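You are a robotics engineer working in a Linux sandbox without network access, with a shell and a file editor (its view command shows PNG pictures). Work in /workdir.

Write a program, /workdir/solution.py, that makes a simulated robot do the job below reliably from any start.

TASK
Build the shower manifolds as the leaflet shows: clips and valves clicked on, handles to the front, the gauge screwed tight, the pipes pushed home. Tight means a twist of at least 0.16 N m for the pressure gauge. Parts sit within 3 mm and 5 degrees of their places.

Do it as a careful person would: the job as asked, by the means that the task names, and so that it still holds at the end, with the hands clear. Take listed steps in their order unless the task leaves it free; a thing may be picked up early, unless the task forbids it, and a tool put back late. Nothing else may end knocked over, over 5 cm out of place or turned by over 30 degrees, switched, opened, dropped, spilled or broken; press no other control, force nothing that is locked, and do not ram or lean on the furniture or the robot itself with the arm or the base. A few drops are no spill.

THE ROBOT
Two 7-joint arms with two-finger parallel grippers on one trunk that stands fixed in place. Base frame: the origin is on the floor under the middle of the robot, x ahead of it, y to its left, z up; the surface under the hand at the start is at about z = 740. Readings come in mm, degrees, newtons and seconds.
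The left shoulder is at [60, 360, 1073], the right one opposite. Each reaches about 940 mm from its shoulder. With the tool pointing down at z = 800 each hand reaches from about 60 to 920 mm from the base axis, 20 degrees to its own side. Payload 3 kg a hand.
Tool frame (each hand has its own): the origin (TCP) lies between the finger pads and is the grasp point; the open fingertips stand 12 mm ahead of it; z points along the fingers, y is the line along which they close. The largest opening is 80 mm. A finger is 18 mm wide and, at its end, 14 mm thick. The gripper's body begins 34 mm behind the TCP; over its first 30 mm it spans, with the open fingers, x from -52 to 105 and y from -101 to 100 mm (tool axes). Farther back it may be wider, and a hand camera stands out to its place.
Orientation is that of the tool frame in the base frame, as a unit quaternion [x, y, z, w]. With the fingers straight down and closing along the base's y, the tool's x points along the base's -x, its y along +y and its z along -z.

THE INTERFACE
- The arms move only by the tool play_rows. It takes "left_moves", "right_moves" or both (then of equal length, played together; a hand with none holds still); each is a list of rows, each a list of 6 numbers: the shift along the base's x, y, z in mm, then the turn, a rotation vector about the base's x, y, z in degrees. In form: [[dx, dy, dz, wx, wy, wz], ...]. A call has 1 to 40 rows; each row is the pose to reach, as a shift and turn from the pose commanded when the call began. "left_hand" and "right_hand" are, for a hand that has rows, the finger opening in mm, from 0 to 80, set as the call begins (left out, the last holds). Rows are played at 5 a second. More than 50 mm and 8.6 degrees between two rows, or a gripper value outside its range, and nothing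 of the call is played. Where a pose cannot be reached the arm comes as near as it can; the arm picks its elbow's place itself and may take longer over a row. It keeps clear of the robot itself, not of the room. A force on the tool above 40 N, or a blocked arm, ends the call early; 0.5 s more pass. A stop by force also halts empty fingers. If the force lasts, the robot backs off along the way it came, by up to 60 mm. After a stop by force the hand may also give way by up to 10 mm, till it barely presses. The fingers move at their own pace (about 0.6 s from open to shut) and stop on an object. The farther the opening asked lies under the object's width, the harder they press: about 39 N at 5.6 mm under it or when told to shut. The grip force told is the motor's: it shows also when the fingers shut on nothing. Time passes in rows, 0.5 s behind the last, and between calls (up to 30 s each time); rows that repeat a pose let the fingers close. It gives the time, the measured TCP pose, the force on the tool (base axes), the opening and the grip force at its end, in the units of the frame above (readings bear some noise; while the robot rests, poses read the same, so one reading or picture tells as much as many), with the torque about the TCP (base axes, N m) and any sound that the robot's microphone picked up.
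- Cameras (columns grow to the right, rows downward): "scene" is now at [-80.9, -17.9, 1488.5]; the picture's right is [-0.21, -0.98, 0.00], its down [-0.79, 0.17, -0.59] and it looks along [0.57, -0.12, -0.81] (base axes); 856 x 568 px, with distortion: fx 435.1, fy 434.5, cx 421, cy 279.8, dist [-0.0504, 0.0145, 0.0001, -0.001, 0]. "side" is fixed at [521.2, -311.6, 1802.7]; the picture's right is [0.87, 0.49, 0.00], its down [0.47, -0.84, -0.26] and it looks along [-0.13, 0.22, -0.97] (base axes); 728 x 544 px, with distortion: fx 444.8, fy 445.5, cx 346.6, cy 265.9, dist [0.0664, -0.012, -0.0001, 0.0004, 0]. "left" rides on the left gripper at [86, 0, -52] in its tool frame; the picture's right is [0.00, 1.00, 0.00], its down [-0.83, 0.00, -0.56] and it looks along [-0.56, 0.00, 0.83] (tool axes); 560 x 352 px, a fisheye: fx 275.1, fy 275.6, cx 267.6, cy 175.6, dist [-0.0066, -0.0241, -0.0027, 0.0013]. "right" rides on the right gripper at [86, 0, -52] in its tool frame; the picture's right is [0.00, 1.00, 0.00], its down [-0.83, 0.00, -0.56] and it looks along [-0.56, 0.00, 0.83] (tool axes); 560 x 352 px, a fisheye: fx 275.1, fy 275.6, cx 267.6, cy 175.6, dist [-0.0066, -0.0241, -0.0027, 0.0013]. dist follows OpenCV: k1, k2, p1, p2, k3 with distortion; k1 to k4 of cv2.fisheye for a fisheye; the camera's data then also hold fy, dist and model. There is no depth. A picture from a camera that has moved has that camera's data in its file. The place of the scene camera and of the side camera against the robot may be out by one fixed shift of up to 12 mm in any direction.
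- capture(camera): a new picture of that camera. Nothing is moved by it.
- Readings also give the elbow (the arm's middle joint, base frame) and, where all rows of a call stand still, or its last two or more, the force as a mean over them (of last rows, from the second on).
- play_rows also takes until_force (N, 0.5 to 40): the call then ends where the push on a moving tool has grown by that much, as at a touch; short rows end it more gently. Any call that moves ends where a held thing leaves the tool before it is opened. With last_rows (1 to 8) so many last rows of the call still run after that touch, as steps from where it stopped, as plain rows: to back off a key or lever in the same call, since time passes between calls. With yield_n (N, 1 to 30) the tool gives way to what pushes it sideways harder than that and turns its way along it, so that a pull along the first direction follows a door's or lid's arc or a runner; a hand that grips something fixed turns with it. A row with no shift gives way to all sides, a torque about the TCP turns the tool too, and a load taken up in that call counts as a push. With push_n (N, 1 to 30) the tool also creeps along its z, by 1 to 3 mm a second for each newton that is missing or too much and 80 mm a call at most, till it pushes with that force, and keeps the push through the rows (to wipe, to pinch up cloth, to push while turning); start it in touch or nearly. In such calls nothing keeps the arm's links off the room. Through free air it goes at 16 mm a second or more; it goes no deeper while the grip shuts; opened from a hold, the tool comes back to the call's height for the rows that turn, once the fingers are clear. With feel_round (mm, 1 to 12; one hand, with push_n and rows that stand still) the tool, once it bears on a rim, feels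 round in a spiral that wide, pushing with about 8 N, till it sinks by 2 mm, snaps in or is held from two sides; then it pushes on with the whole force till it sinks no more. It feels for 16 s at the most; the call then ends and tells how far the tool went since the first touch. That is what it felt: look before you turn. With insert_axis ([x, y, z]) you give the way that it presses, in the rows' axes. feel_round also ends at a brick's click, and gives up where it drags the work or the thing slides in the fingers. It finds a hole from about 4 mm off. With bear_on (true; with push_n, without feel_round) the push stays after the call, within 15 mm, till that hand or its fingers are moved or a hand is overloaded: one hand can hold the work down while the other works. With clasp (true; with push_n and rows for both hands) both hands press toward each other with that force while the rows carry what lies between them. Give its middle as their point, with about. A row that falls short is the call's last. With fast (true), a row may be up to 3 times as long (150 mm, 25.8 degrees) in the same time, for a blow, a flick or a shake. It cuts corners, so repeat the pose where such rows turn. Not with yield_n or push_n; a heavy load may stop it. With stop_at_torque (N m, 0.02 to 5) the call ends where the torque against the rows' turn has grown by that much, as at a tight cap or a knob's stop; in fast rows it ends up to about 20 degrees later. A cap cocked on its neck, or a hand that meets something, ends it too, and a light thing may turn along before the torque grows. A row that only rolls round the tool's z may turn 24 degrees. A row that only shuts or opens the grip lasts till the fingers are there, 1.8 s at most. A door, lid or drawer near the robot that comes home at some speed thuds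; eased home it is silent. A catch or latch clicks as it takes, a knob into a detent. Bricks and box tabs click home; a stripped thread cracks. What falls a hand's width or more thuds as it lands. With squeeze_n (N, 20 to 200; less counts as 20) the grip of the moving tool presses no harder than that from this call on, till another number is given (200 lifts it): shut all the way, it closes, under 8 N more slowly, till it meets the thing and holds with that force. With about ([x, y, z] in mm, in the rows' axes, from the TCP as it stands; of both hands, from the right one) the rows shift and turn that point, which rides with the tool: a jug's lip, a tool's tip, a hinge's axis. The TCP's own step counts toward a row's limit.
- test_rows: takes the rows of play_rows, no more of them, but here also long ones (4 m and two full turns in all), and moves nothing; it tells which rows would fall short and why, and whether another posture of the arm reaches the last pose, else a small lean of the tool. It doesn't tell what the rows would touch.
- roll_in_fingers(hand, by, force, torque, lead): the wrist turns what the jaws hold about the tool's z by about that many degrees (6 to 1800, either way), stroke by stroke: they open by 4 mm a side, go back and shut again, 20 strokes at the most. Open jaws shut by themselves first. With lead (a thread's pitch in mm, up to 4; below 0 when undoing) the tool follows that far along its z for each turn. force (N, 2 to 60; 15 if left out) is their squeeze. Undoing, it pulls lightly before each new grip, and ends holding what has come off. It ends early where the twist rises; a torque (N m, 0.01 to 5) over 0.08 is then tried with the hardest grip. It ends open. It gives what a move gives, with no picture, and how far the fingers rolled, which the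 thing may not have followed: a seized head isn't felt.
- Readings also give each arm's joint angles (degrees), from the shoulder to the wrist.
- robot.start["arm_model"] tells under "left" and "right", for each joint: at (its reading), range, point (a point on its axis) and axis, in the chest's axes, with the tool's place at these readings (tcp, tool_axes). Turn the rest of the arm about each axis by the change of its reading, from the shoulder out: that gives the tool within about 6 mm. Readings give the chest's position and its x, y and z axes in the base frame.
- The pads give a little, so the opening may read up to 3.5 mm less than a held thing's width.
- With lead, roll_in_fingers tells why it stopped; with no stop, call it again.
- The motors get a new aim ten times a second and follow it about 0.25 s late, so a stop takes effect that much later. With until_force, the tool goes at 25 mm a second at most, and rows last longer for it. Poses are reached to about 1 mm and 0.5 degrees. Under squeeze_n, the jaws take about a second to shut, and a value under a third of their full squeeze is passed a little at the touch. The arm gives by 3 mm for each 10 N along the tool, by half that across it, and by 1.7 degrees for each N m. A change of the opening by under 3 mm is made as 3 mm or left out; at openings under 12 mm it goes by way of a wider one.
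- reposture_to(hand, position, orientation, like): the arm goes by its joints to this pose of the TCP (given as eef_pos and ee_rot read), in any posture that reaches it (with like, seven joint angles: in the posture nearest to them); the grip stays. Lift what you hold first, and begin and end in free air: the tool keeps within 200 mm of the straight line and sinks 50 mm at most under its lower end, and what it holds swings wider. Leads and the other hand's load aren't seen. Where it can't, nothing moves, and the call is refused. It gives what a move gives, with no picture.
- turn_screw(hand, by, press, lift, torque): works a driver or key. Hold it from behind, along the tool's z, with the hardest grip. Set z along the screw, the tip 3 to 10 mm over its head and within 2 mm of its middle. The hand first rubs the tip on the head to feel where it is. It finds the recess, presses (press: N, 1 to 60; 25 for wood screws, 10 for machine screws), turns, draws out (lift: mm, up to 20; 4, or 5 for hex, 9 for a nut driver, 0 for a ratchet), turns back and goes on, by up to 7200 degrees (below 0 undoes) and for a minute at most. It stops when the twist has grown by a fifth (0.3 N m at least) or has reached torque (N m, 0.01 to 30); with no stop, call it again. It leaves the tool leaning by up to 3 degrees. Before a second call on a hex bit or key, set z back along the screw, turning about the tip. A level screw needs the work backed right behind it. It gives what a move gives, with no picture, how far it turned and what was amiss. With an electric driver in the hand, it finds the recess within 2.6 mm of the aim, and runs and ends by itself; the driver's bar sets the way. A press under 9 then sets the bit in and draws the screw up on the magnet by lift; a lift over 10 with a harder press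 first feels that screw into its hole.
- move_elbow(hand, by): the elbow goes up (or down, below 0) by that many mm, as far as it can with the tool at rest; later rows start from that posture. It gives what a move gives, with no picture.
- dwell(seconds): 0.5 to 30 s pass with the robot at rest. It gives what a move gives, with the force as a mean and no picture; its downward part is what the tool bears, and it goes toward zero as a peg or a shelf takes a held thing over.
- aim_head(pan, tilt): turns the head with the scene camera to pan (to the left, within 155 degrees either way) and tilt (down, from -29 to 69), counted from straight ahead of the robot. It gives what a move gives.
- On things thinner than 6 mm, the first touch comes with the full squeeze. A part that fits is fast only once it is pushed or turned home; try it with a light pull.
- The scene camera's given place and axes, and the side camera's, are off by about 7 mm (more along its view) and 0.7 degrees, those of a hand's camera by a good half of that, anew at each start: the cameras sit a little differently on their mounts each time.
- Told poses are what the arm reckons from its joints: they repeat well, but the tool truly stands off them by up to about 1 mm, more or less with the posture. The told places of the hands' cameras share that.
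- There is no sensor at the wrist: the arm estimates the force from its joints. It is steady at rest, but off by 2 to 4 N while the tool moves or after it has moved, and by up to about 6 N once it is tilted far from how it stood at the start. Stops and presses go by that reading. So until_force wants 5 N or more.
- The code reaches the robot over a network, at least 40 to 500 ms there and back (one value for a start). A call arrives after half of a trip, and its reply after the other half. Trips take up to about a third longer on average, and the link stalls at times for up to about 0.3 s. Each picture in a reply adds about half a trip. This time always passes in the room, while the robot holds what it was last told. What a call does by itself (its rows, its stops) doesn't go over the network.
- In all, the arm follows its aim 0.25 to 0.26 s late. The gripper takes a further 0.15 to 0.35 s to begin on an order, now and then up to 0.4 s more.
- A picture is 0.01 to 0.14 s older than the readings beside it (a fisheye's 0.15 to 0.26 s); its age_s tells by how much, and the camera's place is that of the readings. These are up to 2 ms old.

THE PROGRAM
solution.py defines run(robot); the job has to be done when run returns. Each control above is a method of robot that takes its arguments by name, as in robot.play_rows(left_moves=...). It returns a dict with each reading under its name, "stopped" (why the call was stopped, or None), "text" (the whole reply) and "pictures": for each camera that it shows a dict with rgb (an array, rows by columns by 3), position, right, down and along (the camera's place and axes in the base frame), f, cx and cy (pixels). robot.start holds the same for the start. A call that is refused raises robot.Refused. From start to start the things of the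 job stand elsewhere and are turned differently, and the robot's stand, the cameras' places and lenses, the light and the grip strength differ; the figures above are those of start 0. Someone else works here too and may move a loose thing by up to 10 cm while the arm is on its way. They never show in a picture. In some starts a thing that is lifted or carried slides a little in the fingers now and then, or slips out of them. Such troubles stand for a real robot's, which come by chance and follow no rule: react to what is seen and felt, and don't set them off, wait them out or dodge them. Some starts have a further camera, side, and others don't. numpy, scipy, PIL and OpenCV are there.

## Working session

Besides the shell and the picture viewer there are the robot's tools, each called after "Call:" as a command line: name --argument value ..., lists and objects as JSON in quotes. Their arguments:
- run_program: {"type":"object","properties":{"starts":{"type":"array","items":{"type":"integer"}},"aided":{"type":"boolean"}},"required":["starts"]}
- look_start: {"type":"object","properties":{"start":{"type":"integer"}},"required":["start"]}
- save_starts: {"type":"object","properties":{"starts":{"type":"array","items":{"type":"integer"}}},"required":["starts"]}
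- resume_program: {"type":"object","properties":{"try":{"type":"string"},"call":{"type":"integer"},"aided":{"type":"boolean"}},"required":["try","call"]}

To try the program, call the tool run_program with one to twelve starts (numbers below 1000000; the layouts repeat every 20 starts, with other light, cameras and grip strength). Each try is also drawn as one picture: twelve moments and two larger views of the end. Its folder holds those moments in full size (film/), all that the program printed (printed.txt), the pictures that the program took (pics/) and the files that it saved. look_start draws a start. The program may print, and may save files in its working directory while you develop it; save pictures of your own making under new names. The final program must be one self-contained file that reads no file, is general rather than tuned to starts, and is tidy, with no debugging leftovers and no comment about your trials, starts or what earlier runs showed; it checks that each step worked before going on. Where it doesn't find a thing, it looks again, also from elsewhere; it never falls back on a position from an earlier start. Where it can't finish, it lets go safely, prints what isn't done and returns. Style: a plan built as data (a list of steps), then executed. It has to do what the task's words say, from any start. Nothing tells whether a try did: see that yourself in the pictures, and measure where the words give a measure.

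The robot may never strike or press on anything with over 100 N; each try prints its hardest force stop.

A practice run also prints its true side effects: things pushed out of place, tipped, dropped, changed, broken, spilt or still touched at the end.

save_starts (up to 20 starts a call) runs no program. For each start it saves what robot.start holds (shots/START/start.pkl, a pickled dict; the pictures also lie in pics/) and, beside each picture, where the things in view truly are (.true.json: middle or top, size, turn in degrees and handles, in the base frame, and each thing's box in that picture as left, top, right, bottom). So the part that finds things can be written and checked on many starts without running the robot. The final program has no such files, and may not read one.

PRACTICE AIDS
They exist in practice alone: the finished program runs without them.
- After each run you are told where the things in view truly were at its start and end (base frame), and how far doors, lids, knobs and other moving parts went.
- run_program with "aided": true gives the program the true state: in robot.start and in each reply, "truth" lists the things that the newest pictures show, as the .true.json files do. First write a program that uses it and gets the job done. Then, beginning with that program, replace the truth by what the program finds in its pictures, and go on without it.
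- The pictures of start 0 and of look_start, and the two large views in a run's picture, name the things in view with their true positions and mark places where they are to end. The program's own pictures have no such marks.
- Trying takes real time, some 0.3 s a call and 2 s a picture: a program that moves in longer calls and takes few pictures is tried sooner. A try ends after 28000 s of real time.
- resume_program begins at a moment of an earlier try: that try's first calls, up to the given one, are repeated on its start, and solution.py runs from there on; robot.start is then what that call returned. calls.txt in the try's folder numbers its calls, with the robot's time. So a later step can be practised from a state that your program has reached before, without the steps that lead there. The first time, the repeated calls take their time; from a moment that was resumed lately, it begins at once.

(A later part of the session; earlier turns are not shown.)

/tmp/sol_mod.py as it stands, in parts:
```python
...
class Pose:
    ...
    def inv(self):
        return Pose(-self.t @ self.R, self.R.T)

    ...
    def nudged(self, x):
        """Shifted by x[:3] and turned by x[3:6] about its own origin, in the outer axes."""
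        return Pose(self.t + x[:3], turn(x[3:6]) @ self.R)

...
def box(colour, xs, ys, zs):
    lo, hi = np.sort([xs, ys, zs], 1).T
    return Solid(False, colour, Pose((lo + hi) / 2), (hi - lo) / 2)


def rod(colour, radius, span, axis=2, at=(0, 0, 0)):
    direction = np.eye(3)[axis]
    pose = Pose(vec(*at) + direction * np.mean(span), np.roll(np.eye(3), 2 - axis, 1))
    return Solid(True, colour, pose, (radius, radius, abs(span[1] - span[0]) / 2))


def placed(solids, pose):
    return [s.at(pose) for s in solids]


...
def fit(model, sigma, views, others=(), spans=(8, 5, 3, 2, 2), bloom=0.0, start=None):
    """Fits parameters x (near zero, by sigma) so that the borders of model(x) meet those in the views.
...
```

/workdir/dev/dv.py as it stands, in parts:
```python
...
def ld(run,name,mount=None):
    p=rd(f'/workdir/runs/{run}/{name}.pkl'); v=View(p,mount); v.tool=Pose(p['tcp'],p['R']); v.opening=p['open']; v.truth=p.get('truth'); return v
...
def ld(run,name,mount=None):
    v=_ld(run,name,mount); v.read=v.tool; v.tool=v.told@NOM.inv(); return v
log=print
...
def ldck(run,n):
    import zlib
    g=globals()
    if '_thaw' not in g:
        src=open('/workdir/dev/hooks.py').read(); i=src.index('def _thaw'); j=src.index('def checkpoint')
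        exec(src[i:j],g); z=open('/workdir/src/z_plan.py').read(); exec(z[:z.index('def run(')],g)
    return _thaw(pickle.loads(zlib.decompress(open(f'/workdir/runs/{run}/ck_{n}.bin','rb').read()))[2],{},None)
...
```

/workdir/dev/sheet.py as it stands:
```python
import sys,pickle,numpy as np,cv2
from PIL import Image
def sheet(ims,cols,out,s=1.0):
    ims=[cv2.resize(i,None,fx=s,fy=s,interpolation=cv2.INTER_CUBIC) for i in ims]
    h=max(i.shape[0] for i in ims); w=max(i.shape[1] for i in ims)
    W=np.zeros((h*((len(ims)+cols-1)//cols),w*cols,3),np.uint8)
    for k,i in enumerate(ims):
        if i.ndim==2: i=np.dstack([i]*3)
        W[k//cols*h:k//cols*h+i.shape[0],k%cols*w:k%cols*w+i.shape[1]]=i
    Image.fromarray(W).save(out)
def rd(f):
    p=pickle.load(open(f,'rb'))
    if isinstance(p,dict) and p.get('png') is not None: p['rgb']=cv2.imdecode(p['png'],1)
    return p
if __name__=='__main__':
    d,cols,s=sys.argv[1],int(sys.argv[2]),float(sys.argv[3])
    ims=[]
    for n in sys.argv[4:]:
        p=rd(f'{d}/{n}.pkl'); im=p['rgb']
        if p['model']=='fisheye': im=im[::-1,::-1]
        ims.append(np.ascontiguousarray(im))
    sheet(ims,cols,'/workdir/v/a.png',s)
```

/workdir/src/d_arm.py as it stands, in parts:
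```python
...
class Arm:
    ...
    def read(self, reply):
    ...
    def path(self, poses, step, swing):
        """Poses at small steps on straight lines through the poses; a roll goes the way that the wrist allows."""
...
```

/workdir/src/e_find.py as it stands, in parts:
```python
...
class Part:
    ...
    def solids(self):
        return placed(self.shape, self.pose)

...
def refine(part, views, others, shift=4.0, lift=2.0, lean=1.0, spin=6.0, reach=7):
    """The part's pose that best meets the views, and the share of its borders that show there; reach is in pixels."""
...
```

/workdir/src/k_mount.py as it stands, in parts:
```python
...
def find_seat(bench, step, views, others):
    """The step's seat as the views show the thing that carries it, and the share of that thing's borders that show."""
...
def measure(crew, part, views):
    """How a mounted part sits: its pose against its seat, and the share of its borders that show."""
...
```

```bash
cd /workdir && cat dev/hooks.py dev/dv.py; cat dev/ev.sh dev/lg.sh
```

```text
import pickle as _pk, time as _tm
np.set_printoptions(precision=1,suppress=True,linewidth=200)
_LOG=open('log.txt','w'); _N=[0]
def log(*a): print(*a,file=_LOG,flush=True)
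def note_move(a,opt):
    r=a.reply
    extra=[l for l in r['text'].split('\n') if l and not l.startswith(('left_','right_','clock','chest','head','left joints','right joints','stopped in'))]
    log(f"  [{r['clock']:.1f}] {a.side[0].upper()} at {a.pose.t} ypr {rotvec(a.pose.R@DOWN.T)} err {a.reading.t-a.aim.t} F {a.force} T {[round(float(t),2) for t in a.torque]} op {a.opening} g {r[a.side+'_gripper_force']} q {a.joints.round().astype(int)} {opt or ''} {(r['stopped'] or '').replace('; the commanded pose now lies on the row','#').split('#')[0].replace('the force on the tool changed by as much as was asked','FORCE')} {extra or ''}")
def note_view(a,v):
    _N[0]+=1; v.name=f'p{_N[0]:03d}'
    p=dict(v.picture); p['tcp']=a.reading.t; p['R']=a.reading.R; p['open']=a.opening; p['truth']=a.truth; p['mount']=(a.mount.t,a.mount.R); p['side']=a.side
    p['rgb']=None; p['png']=cv2.imencode('.png',v.picture['rgb'])[1]
    _pk.dump(p,open(v.name+'.pkl','wb')); log(f"  [{a.reply['clock']:.1f}] {a.side[0].upper()} picture {v.name} off {v.tool.t-a.goal.t} bias {a.bias}")
class _Count:
    def __init__(s,r,n=0): s.r=r; s.n=n; s.start=r.start; s.Refused=r.Refused
    def __getattr__(s,k):
        f=getattr(s.r,k)
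        def g(*a,**kw):
            s.n+=1; return f(*a,**kw)
        return g
def _freeze(o,memo):
    if isinstance(o,_Count): return ('R',)
    if type(o).__name__=='Step': return ('S',o.name)
    if type(o).__name__ in globals() and hasattr(o,'__dict__') and globals()[type(o).__name__] is type(o):
        if id(o) in memo: return ('M',id(o))
        memo[id(o)]=o
        return ('O',id(o),type(o).__name__,{k:_freeze(v,memo) for k,v in o.__dict__.items() if k not in('reply','views','truth')})
    if isinstance(o,list): return ('L',[_freeze(v,memo) for v in o])
    if isinstance(o,tuple): return ('T',[_freeze(v,memo) for v in o])
    if isinstance(o,dict): return ('D',[(_freeze(k,memo),_freeze(v,memo)) for k,v in o.items()])
    return ('V',o)
def _thaw(f,memo,robot):
    t=f[0]
    if t=='R': return robot
    if t=='S': return next(s for s in PLAN if s.name==f[1])
    if t=='M': return memo[f[1]]
    if t=='O':
        o=memo[f[1]]=object.__new__(globals()[f[2]])
        for k,v in f[3].items(): o.__dict__[k]=_thaw(v,memo,robot)
        return o
    if t=='L': return [_thaw(v,memo,robot) for v in f[1]]
    if t=='T': return tuple(_thaw(v,memo,robot) for v in f[1])
    if t=='D': return {_thaw(k,memo,robot):_thaw(v,memo,robot) for k,v in f[1]}
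    return f[1]
def checkpoint(crew,name):
    import zlib
    n=crew.robot.n; log(f'== checkpoint {name} call {n} picture {_N[0]} real {_tm.time()-_T0:.0f} cpu {_tm.process_time():.0f}')
    open(f'ck_{name}.bin','wb').write(zlib.compress(_pk.dumps((n,_N[0],_freeze(crew,{})))))
_RESUME=None; _T0=_tm.time(); _CK=[0]; _STOP=None
def resumed(robot):
    if not _RESUME: return None
    import zlib,base64
    n,_N[0],f=_pk.loads(zlib.decompress(base64.b64decode(_RESUME))); robot.n=n
    crew=_thaw(f,{},robot)
    for a in crew.arms.values():
        a.reply={'clock':0}
        if f'{a.side}_eef_pos' in robot.start: a.read(robot.start)
    return crew
def dev_start(robot):
    robot=_Count(robot); return resumed(robot) or Crew(robot)
class _Halt(BaseException): pass
def dev_step(crew,step):
    if _STOP and step.name==_STOP: crew.done|={s.name for s in PLAN}; step.action=lambda *a:None
    _CK[0]+=1; checkpoint(crew,f"{_CK[0]}"); log('##',step.name)
import glob,pickle,sys,os
for _f in sorted(glob.glob('/workdir/src/[a-y]_*.py')): exec(compile(open(_f).read(),_f,'exec'))
sys.path.insert(0,'/workdir/dev')
from sheet import sheet,rd
np.set_printoptions(precision=2,suppress=True,linewidth=170)
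def ld(run,name,mount=None):
    p=rd(f'/workdir/runs/{run}/{name}.pkl'); v=View(p,mount); v.tool=Pose(p['tcp'],p['R']); v.opening=p['open']; v.truth=p.get('truth'); return v
def overlay(v,solids,others=(),s=3,pose=None,crop=True,g=0.8,pad=15,size=None):
    pose=pose or v.pose
    idx,u,_,px,n,inner=outline(v,solids,list(others)+v.blockers,pose,step=2.5)
    im=(255*(v.rgb/255)**g).astype(np.uint8)
    x0,y0,x1,y1=0,0,im.shape[1],im.shape[0]
    if crop and len(px):
        x0,y0=np.maximum(px.min(0)-pad,0).astype(int); x1,y1=(px.max(0)+pad).astype(int)
    im=im[y0:y1,x0:x1]
    if size: s=min(size/im.shape[0],size/im.shape[1])
    im=cv2.resize(im,None,fx=s,fy=s,interpolation=cv2.INTER_CUBIC)
    for q in px: cv2.circle(im,tuple((((q-[x0,y0])+0.5)*s*16-8).astype(int)),18,(0,255,0),-1,cv2.LINE_AA,4)
    return np.ascontiguousarray(im[::-1,::-1]) if v.fisheye else im
def onz(v,uv,z):
    d=v.rays(np.array(uv,float)); return v.pose.t+d*((z-v.pose.t[2])/d[...,2])[...,None]
def ortho(v,x0,x1,y0,y1,z,s=1.0):
    X,Y=np.meshgrid(np.arange(x1,x0,-1/s),np.arange(y1,y0,-1/s),indexing='ij')
    return v.sample(v.project(np.stack([X,Y,np.full_like(X,z)],-1))).astype(np.uint8)
NOM=Pose((86,0,-52),Rotation.from_matrix(np.array([[0,1,0],[-0.8268,0,-0.5625],[-0.5625,0,0.8268]]).T).as_matrix())
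_ld=ld
def ld(run,name,mount=None):
    v=_ld(run,name,mount); v.read=v.tool; v.tool=v.told@NOM.inv(); return v
log=print
_ld2=ld
def ld(run,name,mount=None):
    p=rd(f'/workdir/runs/{run}/{name}.pkl')
    if mount is None and 'mount' in p: mount=Pose(*p['mount'])
    v=_ld2(run,name,mount); v.blockers=placed(hand_solids(v.opening,1.5)[:5],v.tool); v.name=name; return v
def ldbench(run):
    d=pickle.load(open(f'/workdir/runs/{run}/bench.pkl','rb')); b=Bench(Pose(*d['plate'])); b.trays={k:Pose(*p) for k,p in d['trays'].items()}; b.clutter=d['clutter']; return b
def lds(run,*ns): return [ld(run,f'p{n:03d}') for n in ns]
def ldck(run,n):
    import zlib
    g=globals()
    if '_thaw' not in g:
        src=open('/workdir/dev/hooks.py').read(); i=src.index('def _thaw'); j=src.index('def checkpoint')
        exec(src[i:j],g); z=open('/workdir/src/z_plan.py').read(); exec(z[:z.index('def run(')],g)
    return _thaw(pickle.loads(zlib.decompress(open(f'/workdir/runs/{run}/ck_{n}.bin','rb').read()))[2],{},None)
def diag(v,solids,others=(),size=560,pad=14,g=0.8):
    idx,u,_,px,n,inner=outline(v,solids,list(others)+v.blockers,v.pose)
    im=(255*(v.rgb/255)**g).astype(np.uint8)
    if len(px)<2: return cv2.resize(im,(size,size*352//560))
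    off,w=find_borders(v,px,n,inner,2)
    x0,y0=np.maximum(px.min(0)-pad,0).astype(int); x1,y1=(px.max(0)+pad).astype(int)
    im=im[y0:y1,x0:x1]; s=min(size/im.shape[0],size/im.shape[1])
    im=cv2.resize(im,None,fx=s,fy=s,interpolation=cv2.INTER_CUBIC)
    P=lambda q:tuple((((q-[x0,y0])+0.5)*s*16-8).astype(int))
    for q,nn,o,ww in zip(px,n,off,w):
        c=(255,0,0) if ww<=0.25 else (0,255,0) if abs(o)<1.1 else (255,200,0)
        cv2.circle(im,P(q),28,c,-1,cv2.LINE_AA,4); cv2.line(im,P(q),P(q+o*nn),c,1,cv2.LINE_AA,4)
    return np.ascontiguousarray(im[::-1,::-1])
#!/bin/bash
# ev.sh run: events of a run
grep -vE "picture|checkpoint|^  loose" /workdir/runs/$1/log.txt | grep -E "^##|way|pick|found|FORCE|TROUBLE|gone|grip|meet|slid|hand': 0\.0|sits|touch|SLIP|heard|waist|examine|felt|firmer" | sed -E 's/ err \[[^]]*\]//; s/ q \[[^]]*\]//; s/stopped in row//' | tr -s ' ' | cut -c1-190
#!/bin/bash
# lg.sh run [from] [to]: summary log (no moves);  M=1 with moves
sed -n "/${2:-.}/,/${3:-NEVERMATCH}/p" /workdir/runs/$1/log.txt | { if [ -z "$M" ]; then grep -vE '^  \[[0-9.]+\] [LR] at' | sed -E 's/^  \[[0-9.]+\] ([LR]) picture (p[0-9]+).*/\1\2/' ; else sed -E 's/ T \[[^]]*\]//; s/ off .*bias.*//'; fi; } | sed -E 's/ +/ /g; s/\[ /[/g; s/ \]/]/g; s/-0\.([] ])/0\1/g; s/([0-9])\.([] ])/\1\2/g' | cut -c1-${W:-150} | awk '/^[LR]p[0-9]+$/{printf "%s ",$0;next}{print}'
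```

```bash
cd /workdir && for r in runs/03[01]_start*; do echo "$(basename $r) hot: $(grep 'sits hot manifold' $r/log.txt | sed -E 's/.*manifold [0-9.]+ \[ *([-0-9.]+).*/\1/' | tr '\n' ' ') | cold: $(grep 'sits cold manifold' $r/log.txt | sed -E 's/.*manifold [0-9.]+ \[ *([-0-9.]+).*/\1/' | tr '\n' ' ')"; done; cat runs/031_start315/printed.txt | tail -5; sed -n 1,140p src/e_find.py
```

```text
030_start300 hot: 1.4 1.2 1.2  | cold: 0.8 0.4 0.2 
030_start301 hot: 1.1 1.3 1.  | cold: 1.1 1.3 1.1 
030_start302 hot: 0.8 -0.2 -0.3  | cold: 1.7 1.2 1.4 
030_start303 hot: 1. 1.1 0.9  | cold: 1.5 1. 0.8 
030_start304 hot: 0.6 -0.7 -1.  | cold: 1.6 1.6 1.3 
030_start305 hot: 1.8 0.4 1.4 1.3  | cold: 1.6 0.2 0.2 
030_start306 hot: 1.9 1.4 1.7 1.4  | cold: 1.9 1.2 1.4 1.2 
030_start307 hot: 1.1 0.2 0.1  | cold: 1.8 0.8 0.2 0.2 
030_start308 hot: 0.8 1.6 1.5  | cold: 1.6 1. 1.4 
030_start309 hot: 0.3 1.4 1.2  | cold: 1.4 1.8 1.8 1.4 0.8 
031_start310 hot: 1.1 1.6 1.2  | cold: 1. 0.5 0.4 
031_start311 hot: 1.4 0.9 0.8  | cold: 1.1 -0.9 -0.6 
031_start312 hot: 1.2 1.4 1.4  | cold: 0.9 -0.2 -0.3 
031_start313 hot: 1.6 1.2 1.2  | cold: 1.1 -0.6 -0.6 
031_start314 hot: 1.4 1.5 1.4  | cold: 1.7 1.3 1.3 
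031_start315 hot: 1.3 -1.3 -1.5  | cold: 1.5 1.2 1. 
031_start316 hot: 0.7 1.2 1.2  | cold: 1.1 -0. -0.2 
031_start317 hot: 0.4 1.6 1.3  | cold: 0.9 1. 1. 
031_start318 hot: 1.6 0.3 0.1  | cold: 1. 0.6 0.4 
031_start319 hot: 0.4 1.3 1.1  | cold: 0.7 0.5 0.5 
# ---------------------------------------------------------------- finding things

class Part:
    def __init__(self, kind, colour, pose, score=0.0):
        self.kind, self.colour, self.pose, self.score = kind, colour, pose, score
        self.shape = SOLIDS[kind](colour)
        self.sort, self.step, self.confirmed, self.examined = (kind, colour), None, False, False

    @property
    def solids(self):
        return placed(self.shape, self.pose)

    @property
    def points(self):
        return self.pose(POINTS[self.kind])

    @property
    def middle(self):
        return self.pose(MIDDLE[self.kind])

    @property
    def lying(self):
        return abs(self.pose.R[2, 2]) < 0.7

    @property
    def squared(self):
        """The pose; for a manifold rolled about its bar till it is upright or on its side."""
        roll = heading(self.pose.R[2, [2, 1]]) * (self.kind == "manifold")
        return spun(self.kind, self.pose, 90 * np.clip(round(roll / 90), -1, 1) - roll)

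    def __str__(self):
        return f"{self.colour} {self.kind}" if self.kind in ("manifold", "valve", "pipe") else self.kind


MIDDLE = {"manifold": (0, 0, 12), "clip": (0, 0, 18), "gauge": (0, 0, 30), "valve": (0, 0, 32), "pipe": (0, 0, 45)}


def spun(kind, pose, by):
    """A part's pose, turned about its long axis."""
    middle = vec(*MIDDLE[kind])
    return pose @ Pose(middle, turn(by * (EX if kind == "manifold" else EZ))) @ Pose(-middle)


def ring(radius, z, n=8):
    return [(radius * np.cos(a), radius * np.sin(a), z) for a in np.arange(n) * 2 * np.pi / n]


# Points of a part that show its colour, and points next to them that do not.
PROBES = {
    "manifold": ([(x, 0, 14) for x in (-152, -138, -124)] + [(x, y, 22) for x in (-27.5, 27.5) for y in (-7, 7)],
                 [(x, 0, 22) for x in (-170, -100, -70, 0, 60)]),
    "dial": (ring(16, 45.8), ring(26, 45.8)),
    "case": (ring(19, 32), [(0, 0, 3)] + ring(34, 36, 4)),
    "standing valve": (ring(10.3, 63.8, 12) + [(x, 0, z) for x in (-20, -24) for z in (47, 42, 36)], ring(17, 63.8)),
    "lying valve": ([p for z in (4, 15, 49, 60) for p in ring(8, z, 4)] + [(-23, 0, z) for z in (20, 26, 32, 38, 44)],
                    [(5, 0, 32), (0, 0, 32), (0, 0, -10), (0, 0, 74)]),
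    "pipe": ([(0, 0, z) for z in range(4, 90, 9)], ring(14, 84, 4)),
}


def lattice(xs, ys, zs):
    return [(x, y, z) for x in xs for y in ys for z in zs]


# A clip has no colour to tell it by: points on the edges of its upper faces, in two sets with the direction across them.
LEGS, SIDES = (-25.9, -21.2, 21.2, 25.9), (-7.3, 7.3)
EDGE_PROBES = {
    "standing clip": ((lattice((-20, -10, 0, 10, 20), SIDES, [29.7]), EY), (lattice((-25.3, 25.3), (-3, 3), [29.7]), EX)),
    "lying clip": ((lattice((-16, -5, 5, 16), [7.3], (23.8, 29.7)), EZ), (lattice(LEGS, [7.3], (5, 12, 19)), EX)),
    "upturned clip": ((lattice((-12, 0, 12), SIDES, [23.8]), EY), (lattice(LEGS, (-3, 3), [0.3]), EX)),
    "clip on end": ((lattice([-25.9], SIDES, (5, 15, 25)), EY), (lattice([-25.9], (-3, 3), (0.3, 29.7)), EZ)),
}


def rest(kind, rotation):
    """The part turned by the rotation vector, its lowest point at height 0 and its middle over the origin."""
    R = turn(rotation[0]) @ turn(rotation[1]) if len(rotation) == 2 else turn(rotation)
    depth = max(-s.pose.t[2] + (np.hypot(*s.pose.R[2, :2]) * s.half[0] + abs(s.pose.R[2, 2]) * s.half[2] if s.round
                                else np.abs(s.pose.R[2]) @ s.half) for s in placed(SOLIDS[kind]("red"), Pose(R=R)))
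    middle = R @ MIDDLE[kind]
    return Pose((-middle[0], -middle[1], depth), R)


# The ways a part can rest: its pose, the turn about the vertical after which it looks the same, its probes.
RESTS = {
    "manifold": [(rest("manifold", (a, 0, 0)), 360, "manifold") for a in (0, 90, -90)],
    "clip": [(rest("clip", w), period, probes)
             for w, period, probes in (((0, 0, 0), 180, "standing clip"), ((90, 0, 0), 360, "lying clip"),
                                       ((180, 0, 0), 180, "upturned clip"), ((0, 90, 0), 360, "clip on end"))],
    "gauge": [(rest("gauge", (a, 0, 0)), period, probes)
              for a, period, probes in ((0, 0, "dial"), (180, 0, "case"), (90, 360, "case"), (61, 360, "dial"))],
    "valve": [(rest("valve", (0, 0, 0)), 360, "standing valve"),
              (rest("valve", ((90, 0, 0), (0, 0, 18))), 360, "lying valve")],
    "pipe": [(rest("pipe", (0, 0, 0)), 0, "pipe"), (rest("pipe", (90, 0, 0)), 180, "pipe")],
}


def covered(view, solids):
    """The pixels that show these solids, or nothing of use."""
    height, width, _ = view.rgb.shape
    grid = np.stack(np.meshgrid(np.arange(0, width, 2), np.arange(0, height, 2)), -1) + 0.5
    hit = cast(solids, view.pose.t, view.rays(grid).reshape(-1, 3))[1].reshape(grid.shape[:2]) >= 0
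    return np.kron(ndimage.binary_dilation(hit) | ~view.inside(grid, 1), np.ones((2, 2), bool))[:height, :width]


def colour_map(view, colour):
    """How much each pixel looks like the colour, from 0 to 1; NaN where the hand hides the room."""
    if colour not in view.maps:
        rgb = cv2.GaussianBlur(view.rgb, (0, 0), 0.7)
        r, g = rgb[..., 0], rgb[..., 1]
        if colour in ("white", "black"):
            light = likeness(colour, rgb)
            out = np.clip(1.6 * cv2.morphologyEx(light, cv2.MORPH_TOPHAT, np.ones((61, 61))) - 0.4, 0, 1)
            out *= np.clip((rgb.min(2) / (rgb.max(2) + 1) - 0.58) / 0.14, 0, 1)
        elif colour == "blue":
            out = np.clip(likeness(colour, rgb) - 0.8, 0, 1)
        elif colour == "cloth":
            out = np.clip(((r - g) / (r + g + 12) - 0.18) / 0.06, 0, 1)
        else:
            out = likeness(colour, rgb)
        if "hidden" not in view.maps:
            view.maps["hidden"] = covered(view, view.blockers)
        view.maps[colour] = np.where(view.maps["hidden"], np.nan, out).astype(np.float32)
    return view.maps[colour]


class Grid:
    """A patch of the room, seen from above in level slices, with the known solids left out."""

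    def __init__(self, views, centre, half, cell=2.0, known=()):
        self.views, self.cell, self.slices, self.slopes = views, cell, {}, {}
        self.masks = [np.where(covered(view, [*known, *view.blockers]), np.nan, 0).astype(np.float32) for view in views]
        axes = [c + np.arange(-h, h, cell) for c, h in zip(centre, half)]
        self.xy = np.stack(np.meshgrid(*axes, indexing="ij"), -1)

    def level_cut(self, images, z):
        points = np.dstack([self.xy, np.full(self.xy.shape[:2], z)])
        return [view.sample(view.project(points), image) for view, image in zip(self.views, images)]

    def seen(self, feature, z):
```

```bash
cd /workdir && sed -n 140,317p src/e_find.py | grep -n -A32 '^def locate'; grep -E 'picture|sits|base' runs/031_start314/log.txt | sed -n '20,34p' | cut -c1-120; sed -n '/check before/,/## red pipe 1/p' runs/031_start314/log.txt | grep -E 'picture|sits|base' | cut -c1-110
```

```text
111:def locate(part, views, others, **freedom):
112-    """Like refine, but what stands out from a part (a handle, a stem, the ports) is looked for at other turns too."""
113-    pose, share = refine(part, views, others, **freedom)
114-    rivals = []
115-    if part.kind == "valve":
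116-        rivals = [find_handle(Part(part.kind, part.colour, pose), views, others)]
117-    elif part.kind == "gauge" and part.lying and share < 0.65:
118-        case = Pose(pose((0, 0, 36)))
119-        rivals = [case @ level((0, 0, 0), yaw) @ case.inv() @ pose for yaw in range(30, 360, 30)]
120-    elif part.kind == "manifold" and 0.3 < share < 0.65:
121-        rivals = [spun(part.kind, pose, roll) for roll in (-30, 30)]
122-    fits = [refine(Part(part.kind, part.colour, p), views, others, **freedom) for p in rivals if p.gap(pose)[1] > 1]
123-    return max([(pose, share), *fits], key=lambda pair: pair[1])
124-
125-
126-def tell_ends(valve, views, others):
127-    """The valve's pose, turned end for end if the views show its waist nearer to the other end."""
128-    centre = Pose(valve.middle)
129-    local = centre.inv() @ valve.pose
130-
131-    def model(x):
132-        solids = placed(valve_solids(valve.colour, 32 + x[6]), centre.nudged(x) @ local)
133-        return [(v.pose, solids) for v in views]
134-
135-    x = fit(model, (1.5, 1.5, 1, 1, 1, 1.5, 1.5), views, others, (4, 3, 2, 2))[0]
136-    log("  waist", round(x[6], 2))  #DEV
137-    return centre.nudged(x) @ local @ (END_FOR_END if x[6] > 0 else Pose())
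138-
139-
140-def settle(part, views, others):
141-    """Fits a part that rests on something: level if that meets the views, else leaning."""
142-    part.pose, share = locate(part, views, others, lift=0.6, lean=0.5)
143-    if share < 0.85:
  [92.0] L picture p019 off [-0.6  0.   0.2] bias [-0.2  0.4 -0.9]
== checkpoint 2 call 61 picture 19 real 138 cpu 11
  [96.4] L picture p020 off [ 0.3 -0.5  0.1] bias [-0.3  0.3 -0.9]
  [108.6] L picture p021 off [ 0.1  1.4 -0.3] bias [-0.2  0.3 -0.9]
  base 0.93 227 [-0.  -0.2 -0.1 -0.3]
  [117.7] L picture p022 off [ 0.1  0.1 -0.2] bias [-0.2  0.4 -1. ]
  base 0.91 356 [ 0.2 -0.2 -0.  -0.3]
  sits hot manifold 0.78 [ 1.4  0.7 -0.5] [ 0.4 -0.1  0. ]
== checkpoint 3 call 74 picture 22 real 182 cpu 12
  [122.5] L picture p023 off [-1.1 -0.2  0.1] bias [-0.3  0.3 -1. ]
  [134.8] L picture p024 off [ 0.1  1.  -0.2] bias [-0.3  0.4 -1. ]
  base 0.82 196 [ 0.1  0.2 -0.1 -0.2]
  [143.5] L picture p025 off [ 0.3  0.9 -0.2] bias [-0.2  0.5 -1. ]
  base 0.79 335 [ 0.2  0.2  0.  -0.3]
  sits cold manifold 0.81 [ 1.7  0.4 -0.5] [ 0.2 -0.5 -0. ]
  [694.8] R picture p072 off [0.5 0.2 0.5] bias [-1.2  0.4 -0.7]
  [698.5] R picture p073 off [ 0.3 -0.5 -0.2] bias [-1.1  0.4 -0.8]
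  [703.5] R picture p074 off [-0.1  0.4  0.4] bias [-1.1  0.4 -0.8]
  base 0.97 1206 [-0.4 -0.2  0.   0.1]
  sits hot manifold 0.9 [ 1.5  1.2 -1. ] [1.1 0.3 0.2]
  base 0.97 1206 [-0.4 -0.3  0.   0.1]
  sits cold manifold 0.89 [ 1.3  0.8 -0.8] [1.1 0.4 0.2]
  base 0.97 1206 [-0.5 -0.3  0.   0.1]
  sits cold left clip 0.85 [-0.2 -0.1  0.2] [ 0.3 -0.5  0.4]
  base 0.97 1206 [-0.5 -0.2  0.   0.1]
  sits hot left clip 0.81 [ 0.8 -0.2 -1.6] [ 0.4 -1.   1.4]
  base 0.97 1206 [-0.3 -0.3  0.   0.1]
  sits cold right clip 0.87 [ 0.1 -0.1 -0.1] [ 0.2 -0.  -1.8]
  base 0.97 1206 [-0.3 -0.1  0.   0.1]
  sits hot right clip 0.8 [ 0.9 -0.8 -1.3] [-0.3 -1.  -0.2]
  base 0.84 259 [ 0.4 -0.3 -0.1  0. ]
  sits gauge 0.86 [ 0.3 -0.1 -0.2] [ 0.8 -0.6 -0. ]
  base 0.84 259 [ 0.3 -0.3 -0.1  0. ]
  sits red valve 1 0.92 [-0.5  0.1 -0.2] [ 0.   0.3 -1.4]
  base 0.84 259 [ 0.4 -0.3 -0.1  0. ]
  sits red valve 2 0.97 [-0.9  0.3  0.3] [0.5 0.4 1.2]
  base 0.88 169 [ 0.1 -0.  -0.   0.1]
  sits blue valve 1 0.93 [-0.4  0.2  0.1] [ 0.3  0.3 -0.6]
  base 0.88 169 [ 0.1 -0.  -0.   0.1]
  sits blue valve 2 0.94 [-0.5  0.2  0. ] [ 0.1  0.4 -1.9]
  base 0.88 169 [ 0.2 -0.  -0.   0.1]
  sits blue valve 3 0.95 [ 0.1  0.1 -0.2] [ 0.4 -0.  -0. ]
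== checkpoint 15 call 325 picture 74 real 1181 cpu 28
```

```bash
cd /workdir && sed -n 140,317p src/e_find.py | grep -A22 '^def refine'; cat > /tmp/bias.py <<'P'
import sys,re
exec(open('/workdir/dev/dv.py').read())
def msolids(colour,d):
    axis=(0,0,12)
    s=[box("brass",(-104.5+d[0],104.5+d[1]),(-11.7,11.7),(0.3,23.7)), rod(colour,10.9,(-157.7+d[2],-118+d[3]),0,axis),
       rod("unseen",14.6,(-118+d[3],-104.5+d[0]),0,axis), rod("unseen",14.6,(104.5+d[1],117),0,axis)]
    for x,k in ((-27.5,4),(27.5,5)):
        s.append(box(colour,(x-9.2+d[k]-d[7],x+9.2+d[k]+d[7]),(-12,12),(0.6,24)))
    for x in (-55,0,55):
        s.append(rod("brass",11,(23.7,28),2,(x+d[6],0,0)))
        stud=colour=="red" and x>0
        s.append(rod("brass",5,(28,40),2,(x+d[6],0,0)) if stud else rod("copper",7.3,(28,47.6),2,(x+d[6],0,0)))
    return s
for run in sorted(glob.glob('/workdir/runs/03[01]_start*')):
    r=os.path.basename(run); L=open(run+'/log.txt').read().split('\n')
    for row,colour in (('hot','red'),('cold','blue')):
        i=next(i for i,l in enumerate(L) if f'sits {row} manifold' in l)
        p=[re.search(r'picture (p\d+)',l) for l in L[:i]]; name=[m.group(1) for m in p if m][-1]
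        ck=next(int(l.split()[2]) for l in L[i:] if l.startswith('== checkpoint'))
        crew=ldck(r,ck); b=crew.bench; part=b.mounted[f'{row} manifold']; v=ld(r,name)
        seat,_=find_seat.__wrapped__(b,part.step,[v],[]) if hasattr(find_seat,'__wrapped__') else (lambda: (globals().__setitem__('log',lambda *a:None), find_seat(b,part.step,[v],[]))[1])()
        def model(x): return [(v.pose,placed(msolids(colour,x[6:]),seat.nudged(x[:6])))]
        x,sh,n=fit(model,(0,0.5,0.01,0.01,0.01,0.3)+(2,)*7+(0.5,),[v],b.solids(part),spans=(5,3,2,2))
        print(r,row,round(sh,2),'body',x[6:8],'inlet',x[8:10],'labels',x[10:12],'ports',x[12:13],'lw',x[13:14],'cam',(seat.inv()@v.pose).t.round())
P
python3 /tmp/bias.py
```

```text
def refine(part, views, others, shift=4.0, lift=2.0, lean=1.0, spin=6.0, reach=7):
    """The part's pose that best meets the views, and the share of its borders that show there; reach is in pixels."""
    centre = Pose(part.middle)
    local = centre.inv() @ part.pose

    def moved(x):
        return spun(part.kind, centre.nudged(x) @ local, x[6])

    def model(x):
        solids = placed(part.shape, moved(x))
        return [(v.pose, solids) for v in views]

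    near, found = [s for s in others if s.distance(centre.t) < 220], []
    sigma = (shift, shift, lift, lean, lean, spin, 5.0 * (part.kind in ("valve", "manifold") and abs(part.pose.R[2, 2]) < 0.99))
    for spans in ((reach, reach / 2 + 1, 3, 2), (3, 3, 2, 2))[:1 + (part.kind == "clip")]:
        x, share, count = fit(model, sigma, views, near, spans)
        found.append((moved(x), share * min(1.0, count / 40)))
    return max(found, key=lambda pair: pair[1])


def is_gone(part, views, others):
    """Whether the views have a clear sight of the part's place and do not show it there."""
    if sum(len(outline(v, part.solids, others + v.blockers, v.pose).u) for v in views) < 50:
030_start300 hot 0.75 body [-0. -0.] inlet [0. 0.] labels [ 0.39 -0.49] ports [0.68] lw [-0.01] cam [-105.   -5.  125.]
030_start300 cold 0.75 body [-0. -0.] inlet [0. 0.] labels [ 0.24 -0.45] ports [0.08] lw [-0.01] cam [-107.   -2.  120.]
030_start301 hot 0.82 body [-0. -0.] inlet [0. 0.] labels [ 0.34 -0.28] ports [0.34] lw [0.] cam [-98.  -3. 121.]
030_start301 cold 0.73 body [-0. -0.] inlet [0. 0.] labels [0.45 0.54] ports [0.41] lw [0.06] cam [-98.  -2. 122.]
030_start302 hot 0.72 body [-0. -0.] inlet [0. 0.] labels [ 0.05 -0.6 ] ports [0.35] lw [-0.03] cam [-98.   3. 119.]
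030_start302 cold 0.72 body [-0. -0.] inlet [0. 0.] labels [0.64 0.44] ports [0.73] lw [0.07] cam [-98.   3. 119.]
030_start303 hot 0.81 body [-0. -0.] inlet [0. 0.] labels [ 0.21 -0.28] ports [0.3] lw [-0.] cam [-95.   1. 113.]
030_start303 cold 0.74 body [-0. -0.] inlet [0. 0.] labels [0.63 0.31] ports [0.52] lw [0.06] cam [-95.   2. 115.]
030_start304 hot 0.8 body [-0. -0.] inlet [0. 0.] labels [ 0.09 -0.86] ports [0.15] lw [-0.05] cam [-103.    1.  119.]
030_start304 cold 0.75 body [-0. -0.] inlet [0. 0.] labels [ 0.54 -0.16] ports [0.38] lw [0.02] cam [-102.    3.  120.]
030_start305 hot 0.72 body [-0. -0.] inlet [0. 0.] labels [ 0.43 -0.8 ] ports [0.46] lw [-0.02] cam [-94.  -1. 110.]
030_start305 cold 0.71 body [-0.  0.] inlet [0. 0.] labels [ 0.01 -0.3 ] ports [-0.17] lw [-0.02] cam [-92.  -1. 112.]
030_start306 hot 0.71 body [-0. -0.] inlet [0. 0.] labels [0.87 0.54] ports [1.04] lw [0.09] cam [-96.   4. 118.]
030_start306 cold 0.64 body [-0. -0.] inlet [0. 0.] labels [0.61 0.2 ] ports [0.55] lw [0.05] cam [-97.   4. 118.]
030_start307 hot 0.75 body [-0. -0.] inlet [0. 0.] labels [-0.06  0.06] ports [0.15] lw [0.] cam [-95.  -2. 126.]
030_start307 cold 0.75 body [-0. -0.] inlet [0. 0.] labels [0.47 0.16] ports [0.47] lw [0.04] cam [-95.  -1. 126.]
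030_start308 hot 0.68 body [-0. -0.] inlet [0. 0.] labels [-0.55  0.  ] ports [-0.1] lw [-0.03] cam [-89.  -2. 109.]
030_start308 cold 0.7 body [-0. -0.] inlet [0. 0.] labels [0.58 0.12] ports [0.42] lw [0.04] cam [-89.  -2. 109.]
030_start309 hot 0.72 body [-0. -0.] inlet [0. 0.] labels [-0.4  -0.72] ports [-0.25] lw [-0.07] cam [-100.   -4.  120.]
030_start309 cold 0.74 body [-0. -0.] inlet [0. 0.] labels [0.65 0.46] ports [0.64] lw [0.07] cam [-100.   -2.  124.]
031_start310 hot 0.78 body [-0. -0.] inlet [0. 0.] labels [ 0.25 -0.13] ports [0.39] lw [0.01] cam [-101.   -0.  121.]
031_start310 cold 0.8 body [-0. -0.] inlet [0. 0.] labels [-0.1  -0.19] ports [-0.03] lw [-0.02] cam [-102.    0.  121.]
031_start311 hot 0.68 body [-0. -0.] inlet [0. 0.] labels [-0.35 -0.44] ports [-0.22] lw [-0.05] cam [-93.   3. 113.]
031_start311 cold 0.75 body [-0. -0.] inlet [0. 0.] labels [0.04 0.3 ] ports [-0.18] lw [0.02] cam [-93.   3. 113.]
031_start312 hot 0.75 body [-0. -0.] inlet [0. 0.] labels [-0.31  0.16] ports [0.13] lw [-0.01] cam [-100.   -2.  119.]
031_start312 cold 0.66 body [-0. -0.] inlet [0. 0.] labels [-0.02 -0.77] ports [-0.16] lw [-0.05] cam [-98.  -2. 120.]
031_start313 hot 0.62 body [-0. -0.] inlet [0. 0.] labels [0.49 0.23] ports [0.16] lw [0.04] cam [-103.   -3.  122.]
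031_start313 cold 0.76 body [-0. -0.] inlet [0. 0.] labels [-0.28 -0.29] ports [-0.68] lw [-0.04] cam [-105.   -1.  119.]
031_start314 hot 0.68 body [-0. -0.] inlet [0. 0.] labels [0.67 0.15] ports [0.91] lw [0.05] cam [-95.   5. 119.]
031_start314 cold 0.76 body [-0. -0.] inlet [0. 0.] labels [0.62 0.31] ports [0.62] lw [0.06] cam [-97.   5. 120.]
031_start315 hot 0.68 body [-0. -0.] inlet [0. 0.] labels [0.18 0.01] ports [0.46] lw [0.01] cam [-101.   -4.  117.]
031_start315 cold 0.79 body [-0. -0.] inlet [0. 0.] labels [0.57 0.31] ports [0.34] lw [0.06] cam [-101.   -4.  115.]
031_start316 hot 0.74 body [-0. -0.] inlet [0. 0.] labels [-0.08 -0.55] ports [0.1] lw [-0.04] cam [-94.  -2. 112.]
031_start316 cold 0.68 body [-0. -0.] inlet [0. 0.] labels [-0.06 -0.73] ports [-0.07] lw [-0.05] cam [-93.  -1. 112.]
031_start317 hot 0.72 body [-0. -0.] inlet [0. 0.] labels [-0.56 -0.77] ports [-0.15] lw [-0.08] cam [-102.    2.  121.]
031_start317 cold 0.78 body [-0. -0.] inlet [0. 0.] labels [-0.03 -0.45] ports [-0.17] lw [-0.03] cam [-102.    1.  120.]
031_start318 hot 0.73 body [-0. -0.] inlet [0. 0.] labels [ 0.42 -0.13] ports [0.4] lw [0.02] cam [-102.    1.  118.]
031_start318 cold 0.75 body [-0. -0.] inlet [0. 0.] labels [ 0.15 -0.3 ] ports [-0.12] lw [-0.01] cam [-102.   -0.  118.]
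031_start319 hot 0.74 body [-0. -0.] inlet [0. 0.] labels [-0.23 -0.75] ports [-0.25] lw [-0.06] cam [-98.   3. 112.]
031_start319 cold 0.79 body [-0. -0.] inlet [0. 0.] labels [ 0.02 -0.9 ] ports [-0.27] lw [-0.05] cam [-97.   2. 111.]
```

```bash
cd /workdir && cat > /tmp/bias2.py <<'P'
import sys,re
exec(open('/workdir/dev/dv.py').read())
log=lambda *a:None
from multiprocessing import Pool
def one(run):
    r=os.path.basename(run); L=open(run+'/log.txt').read().split('\n'); out=r
    for row,colour in (('hot','red'),('cold','blue')):
        out+=f' | {row}'
        for title in ('## check before the pipes','## final check'):
            i=next(i for i,l in enumerate(L) if l.startswith(title))
            ck=int(L[i-1].split()[2]); j=next(j for j in range(i,len(L)) if 'sits' in L[j])
            names=[m.group(1) for m in (re.search(r'picture (p\d+)',l) for l in L[i:j]) if m]
            crew=ldck(r,ck); b=crew.bench; part=b.mounted[f'{row} manifold']; vs=[ld(r,n) for n in names]
            off,sh=measure(crew,part,vs)
            seat,_=find_seat(b,part.step,vs,[])
            p,sh2=refine(Part(part.kind,part.colour,seat),vs,b.solids(part),shift=2.5,lift=0.01,lean=0.01,spin=0.3,reach=9)
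            out+=f'  {off.t[0]:5.1f}>{(seat.inv()@p).t[0]:5.1f} ({sh:.2f} {sh2:.2f})'
    return out
with Pool(6) as p:
    for o in p.map(one,sorted(glob.glob('/workdir/runs/03[01]_start*'))): print(o)
P
nproc; OMP_NUM_THREADS=1 python3 /tmp/bias2.py
```

```text
2
030_start300 | hot    1.2>  1.3 (0.87 0.78)    1.2>  1.3 (0.85 0.77) | cold    0.4>  0.5 (0.90 0.90)    0.2>  0.4 (0.86 0.87)
030_start301 | hot    1.3>  1.4 (0.82 0.79)    1.0>  1.0 (0.85 0.80) | cold    1.3>  1.4 (0.91 0.87)    1.1>  1.2 (0.90 0.82)
030_start302 | hot   -0.2> -0.0 (0.85 0.81)   -0.3> -0.4 (0.89 0.75) | cold    1.2>  1.3 (0.90 0.86)    1.4>  1.5 (0.91 0.91)
030_start303 | hot    1.1>  1.1 (0.87 0.80)    0.9>  1.0 (0.88 0.79) | cold    1.0>  1.1 (0.92 0.87)    0.8>  0.9 (0.91 0.89)
030_start304 | hot   -0.7> -0.6 (0.90 0.81)   -1.0> -0.8 (0.88 0.81) | cold    1.6>  1.7 (0.88 0.84)    1.3>  1.4 (0.89 0.87)
030_start305 | hot    1.4>  1.4 (0.83 0.78)    1.3>  1.3 (0.82 0.81) | cold    0.2>  0.3 (0.92 0.89)    0.2>  0.2 (0.94 0.92)
030_start306 | hot    1.7>  1.5 (0.87 0.77)    1.4>  1.3 (0.89 0.81) | cold    1.4>  1.5 (0.92 0.90)    1.2>  1.4 (0.92 0.84)
030_start307 | hot    0.2>  0.1 (0.81 0.79)    0.1>  0.1 (0.86 0.81) | cold    0.2>  0.3 (0.89 0.86)    0.2>  0.3 (0.92 0.92)
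030_start308 | hot    1.6>  1.8 (0.82 0.72)    1.5>  1.8 (0.76 0.76) | cold    1.0>  1.2 (0.91 0.87)    1.4>  1.5 (0.91 0.86)
030_start309 | hot    1.4>  1.6 (0.79 0.80)    1.2>  1.2 (0.84 0.80) | cold    1.8>  2.1 (0.85 0.77)    0.8>  1.0 (0.90 0.89)
031_start310 | hot    1.6>  1.5 (0.82 0.79)    1.2>  1.3 (0.82 0.76) | cold    0.5>  0.6 (0.92 0.88)    0.4>  0.5 (0.92 0.89)
031_start311 | hot    0.9>  1.0 (0.87 0.77)    0.8>  0.8 (0.86 0.76) | cold   -0.9> -0.6 (0.87 0.78)   -0.6> -0.3 (0.88 0.80)
031_start312 | hot    1.4>  1.4 (0.78 0.75)    1.4>  1.4 (0.80 0.78) | cold   -0.2>  0.0 (0.92 0.88)   -0.3> -0.2 (0.89 0.89)
031_start313 | hot    1.2>  1.2 (0.84 0.81)    1.2>  1.3 (0.80 0.78) | cold   -0.6> -0.6 (0.92 0.90)   -0.6> -0.5 (0.94 0.93)
031_start314 | hot    1.5>  1.6 (0.90 0.84)    1.4>  1.4 (0.86 0.83) | cold    1.3>  1.4 (0.89 0.88)    1.3>  1.4 (0.93 0.92)
031_start315 | hot   -1.3> -1.1 (0.82 0.80)   -1.5> -1.3 (0.81 0.78) | cold    1.2>  1.3 (0.85 0.85)    1.0>  1.0 (0.89 0.89)
031_start316 | hot    1.2>  1.3 (0.85 0.82)    1.2>  1.2 (0.87 0.80) | cold   -0.0>  0.1 (0.94 0.92)   -0.2> -0.0 (0.91 0.85)
031_start317 | hot    1.6>  1.8 (0.82 0.81)    1.3>  1.3 (0.88 0.80) | cold    1.0>  1.3 (0.92 0.88)    1.0>  1.1 (0.92 0.86)
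031_start318 | hot    0.3>  0.3 (0.85 0.80)    0.1>  0.1 (0.86 0.80) | cold    0.6>  0.7 (0.92 0.91)    0.4>  0.5 (0.93 0.88)
031_start319 | hot    1.3>  1.2 (0.81 0.76)    1.1>  1.1 (0.78 0.78) | cold    0.5>  0.6 (0.90 0.80)    0.5>  0.6 (0.91 0.87)
```

```bash
cd /workdir && cat > /tmp/bias3.py <<'P'
import sys,re
exec(open('/workdir/dev/dv.py').read())
log=lambda *a:None
src=open('/tmp/bias.py').read(); exec(src[src.index('def msolids'):src.index('for run in')])
from multiprocessing import Pool
def one(run):
    r=os.path.basename(run); L=open(run+'/log.txt').read().split('\n'); out=r
    for row,colour in (('hot','red'),('cold','blue')):
        out+=f' | {row}'
        for title in ('## final check',):
            i=next(i for i,l in enumerate(L) if l.startswith(title))
            ck=int(L[i-1].split()[2]); j=next(j for j in range(i,len(L)) if 'sits' in L[j])
            names=[m.group(1) for m in (re.search(r'picture (p\d+)',l) for l in L[i:j]) if m]
            crew=ldck(r,ck); b=crew.bench; part=b.mounted[f'{row} manifold']; vs=[ld(r,n) for n in names]
            seat,_=find_seat(b,part.step,vs,[])
            def model(x): return [(v.pose,placed(msolids(colour,x[6:]),seat.nudged(x[:6]))) for v in vs]
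            x,sh,n=fit(model,(0.5,0,0.5,0.3,0.3,0.3)+(2,)*7+(0.5,),vs,b.solids(part),spans=(5,3,2,2))
            np.set_printoptions(precision=1)
            out+=f' {sh:.2f} z {x[2]:.1f} inlet {x[8:10]} lab {x[10:12]} port {x[12]:.1f}'
            vv=[]
            for p in b.mounted.values():
                if p.kind in('valve','gauge') and p.step and p.step.base==f'{row} manifold':
                    q,_=refine(p,vs,b.solids(p),shift=2.5,lift=0.5,lean=0.3,spin=3)
                    vv.append((seat.inv()@q).t[0]-p.step.seat.t[0])
            out+=f' valves {np.mean(vv):.1f}'
    return out
with Pool(2) as p:
    for o in p.map(one,sorted(glob.glob('/workdir/runs/03[01]_start*'))): print(o)
P
OMP_NUM_THREADS=1 python3 /tmp/bias3.py
```

```text
030_start300 | hot 0.77 z -0.2 inlet [ 0.2 -0. ] lab [1.3 1.4] port 0.0 valves 1.5 | cold 0.87 z -0.1 inlet [-0.  0.] lab [0.5 0.4] port 0.0 valves 0.6
030_start301 | hot 0.80 z -0.0 inlet [ 0.6 -0. ] lab [1. 1.] port 0.0 valves 1.2 | cold 0.87 z 0.1 inlet [ 1. -0.] lab [1.4 1.1] port 0.0 valves 1.4
030_start302 | hot 0.77 z 0.0 inlet [-1.2 -0. ] lab [-0.3 -0. ] port 0.0 valves -0.1 | cold 0.89 z -0.2 inlet [0.4 0. ] lab [1.6 1.5] port 0.0 valves 1.7
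030_start303 | hot 0.79 z -0.0 inlet [ 0.3 -0. ] lab [1. 1.] port 0.0 valves 1.0 | cold 0.90 z -0.0 inlet [0.3 0. ] lab [1.1 0.8] port 0.0 valves 1.2
030_start304 | hot 0.82 z -0.0 inlet [-0.9 -0. ] lab [-0.8 -0.6] port 0.0 valves -0.8 | cold 0.90 z -0.2 inlet [1.1 0. ] lab [1.4 1.4] port 0.0 valves 1.5
030_start305 | hot 0.80 z -0.0 inlet [ 1. -0.] lab [1.4 1.3] port 0.0 valves 1.3 | cold 0.92 z -0.0 inlet [0.2 0. ] lab [0.3 0.2] port 0.0 valves 0.2
030_start306 | hot 0.81 z 0.1 inlet [ 0.4 -0. ] lab [1.3 1.3] port 0.0 valves 1.4 | cold 0.89 z -0.0 inlet [0.6 0. ] lab [1.5 1.3] port 0.0 valves 1.5
030_start307 | hot 0.80 z -0.2 inlet [-0.1 -0. ] lab [0.1 0.3] port 0.0 valves 0.2 | cold 0.92 z -0.1 inlet [-0.1  0. ] lab [0.3 0.3] port 0.0 valves 0.4
030_start308 | hot 0.75 z 0.1 inlet [ 1.1 -0. ] lab [1.9 1.8] port 0.0 valves 1.3 | cold 0.87 z 0.1 inlet [1.2 0. ] lab [1.7 1.4] port 0.0 valves 1.3
030_start309 | hot 0.80 z -0.0 inlet [ 0.5 -0. ] lab [1.4 1.1] port 0.0 valves 1.1 | cold 0.91 z -0.1 inlet [0.4 0. ] lab [1.1 1. ] port 0.0 valves 1.2
031_start310 | hot 0.76 z -0.0 inlet [ 0.8 -0. ] lab [1.3 1.3] port 0.0 valves 1.5 | cold 0.91 z -0.0 inlet [-0.  0.] lab [0.6 0.3] port 0.0 valves 0.7
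031_start311 | hot 0.76 z -0.2 inlet [ 0.1 -0. ] lab [0.8 0.9] port 0.0 valves 1.0 | cold 0.84 z -0.1 inlet [-0.4 -0. ] lab [-0.3 -0.4] port 0.0 valves -0.3
031_start312 | hot 0.79 z 0.0 inlet [ 0.8 -0. ] lab [1.6 1.2] port 0.0 valves 1.5 | cold 0.87 z 0.0 inlet [-0.2  0. ] lab [-0.  -0.2] port 0.0 valves -0.1
031_start313 | hot 0.78 z -0.1 inlet [ 0.4 -0. ] lab [1.3 1.3] port 0.0 valves 1.4 | cold 0.94 z -0.0 inlet [-0.8  0. ] lab [-0.3 -0.3] port 0.0 valves -0.4
031_start314 | hot 0.81 z -0.1 inlet [ 0.9 -0. ] lab [1.5 1.5] port 0.0 valves 1.5 | cold 0.94 z -0.1 inlet [0.8 0. ] lab [1.4 1.4] port 0.0 valves 1.2
031_start315 | hot 0.78 z 0.1 inlet [-1.7 -0. ] lab [-1.1 -1.4] port 0.0 valves -1.4 | cold 0.91 z -0.0 inlet [0.5 0. ] lab [1.  1.1] port 0.0 valves 0.9
031_start316 | hot 0.81 z 0.0 inlet [ 0.7 -0. ] lab [1.3 1.2] port 0.0 valves 1.3 | cold 0.82 z 0.0 inlet [-0.2  0. ] lab [ 0.1 -0.1] port 0.0 valves -0.0
031_start317 | hot 0.82 z 0.0 inlet [ 0.7 -0. ] lab [1.5 1.3] port 0.0 valves 1.5 | cold 0.86 z -0.1 inlet [ 0.7 -0. ] lab [1.2 1.1] port 0.0 valves 1.2
031_start318 | hot 0.81 z -0.0 inlet [-0.2 -0. ] lab [0.2 0.2] port 0.0 valves 0.3 | cold 0.86 z 0.1 inlet [0.3 0. ] lab [0.5 0.4] port 0.0 valves 0.7
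031_start319 | hot 0.77 z 0.2 inlet [ 0.2 -0. ] lab [1.3 1. ] port 0.0 valves 1.4 | cold 0.92 z 0.1 inlet [ 0.2 -0. ] lab [0.7 0.4] port 0.0 valves 0.8
```

View /workdir/start0/pics/000_scene.png

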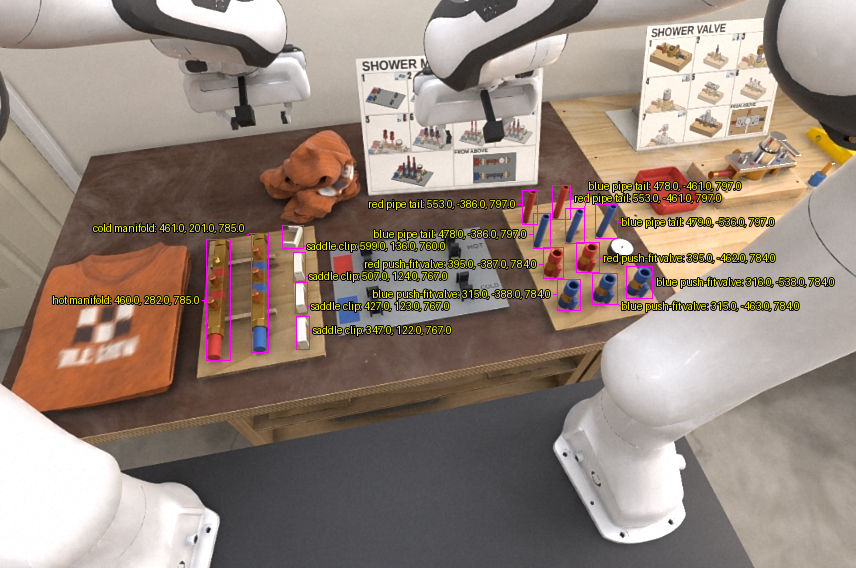

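```bash
cd /workdir && ls start0 start0/pics; cat start0/*.txt 2>/dev/null | head -40; ls runs | head -50
```

```text
start0:
pics

start0/pics:
000_left.json
000_left.png
000_right.json
000_right.png
000_scene.json
000_scene.png
000_side.json
000_side.png
002_start0
003_start0
004_start15
004_start7
005_start0
006_start0
007_start10
007_start3
008_start10
008_start3
009_start10
010_start10
011_start10
012_start10
013_start10
014_start24
014_start35
015_start24
015_start27
015_start32
015_start35
016_start3
017_start23
017_start25
017_start28
017_start47
018_start47
019_start47
020_start47
021_start47
022_start100
022_start101
022_start102
022_start104
022_start106
022_start109
022_start111
022_start112
022_start113
022_start114
023_start109
024_start203
024_start205
024_start207
024_start208
024_start210
024_start215
024_start216
024_start217
024_start218
```

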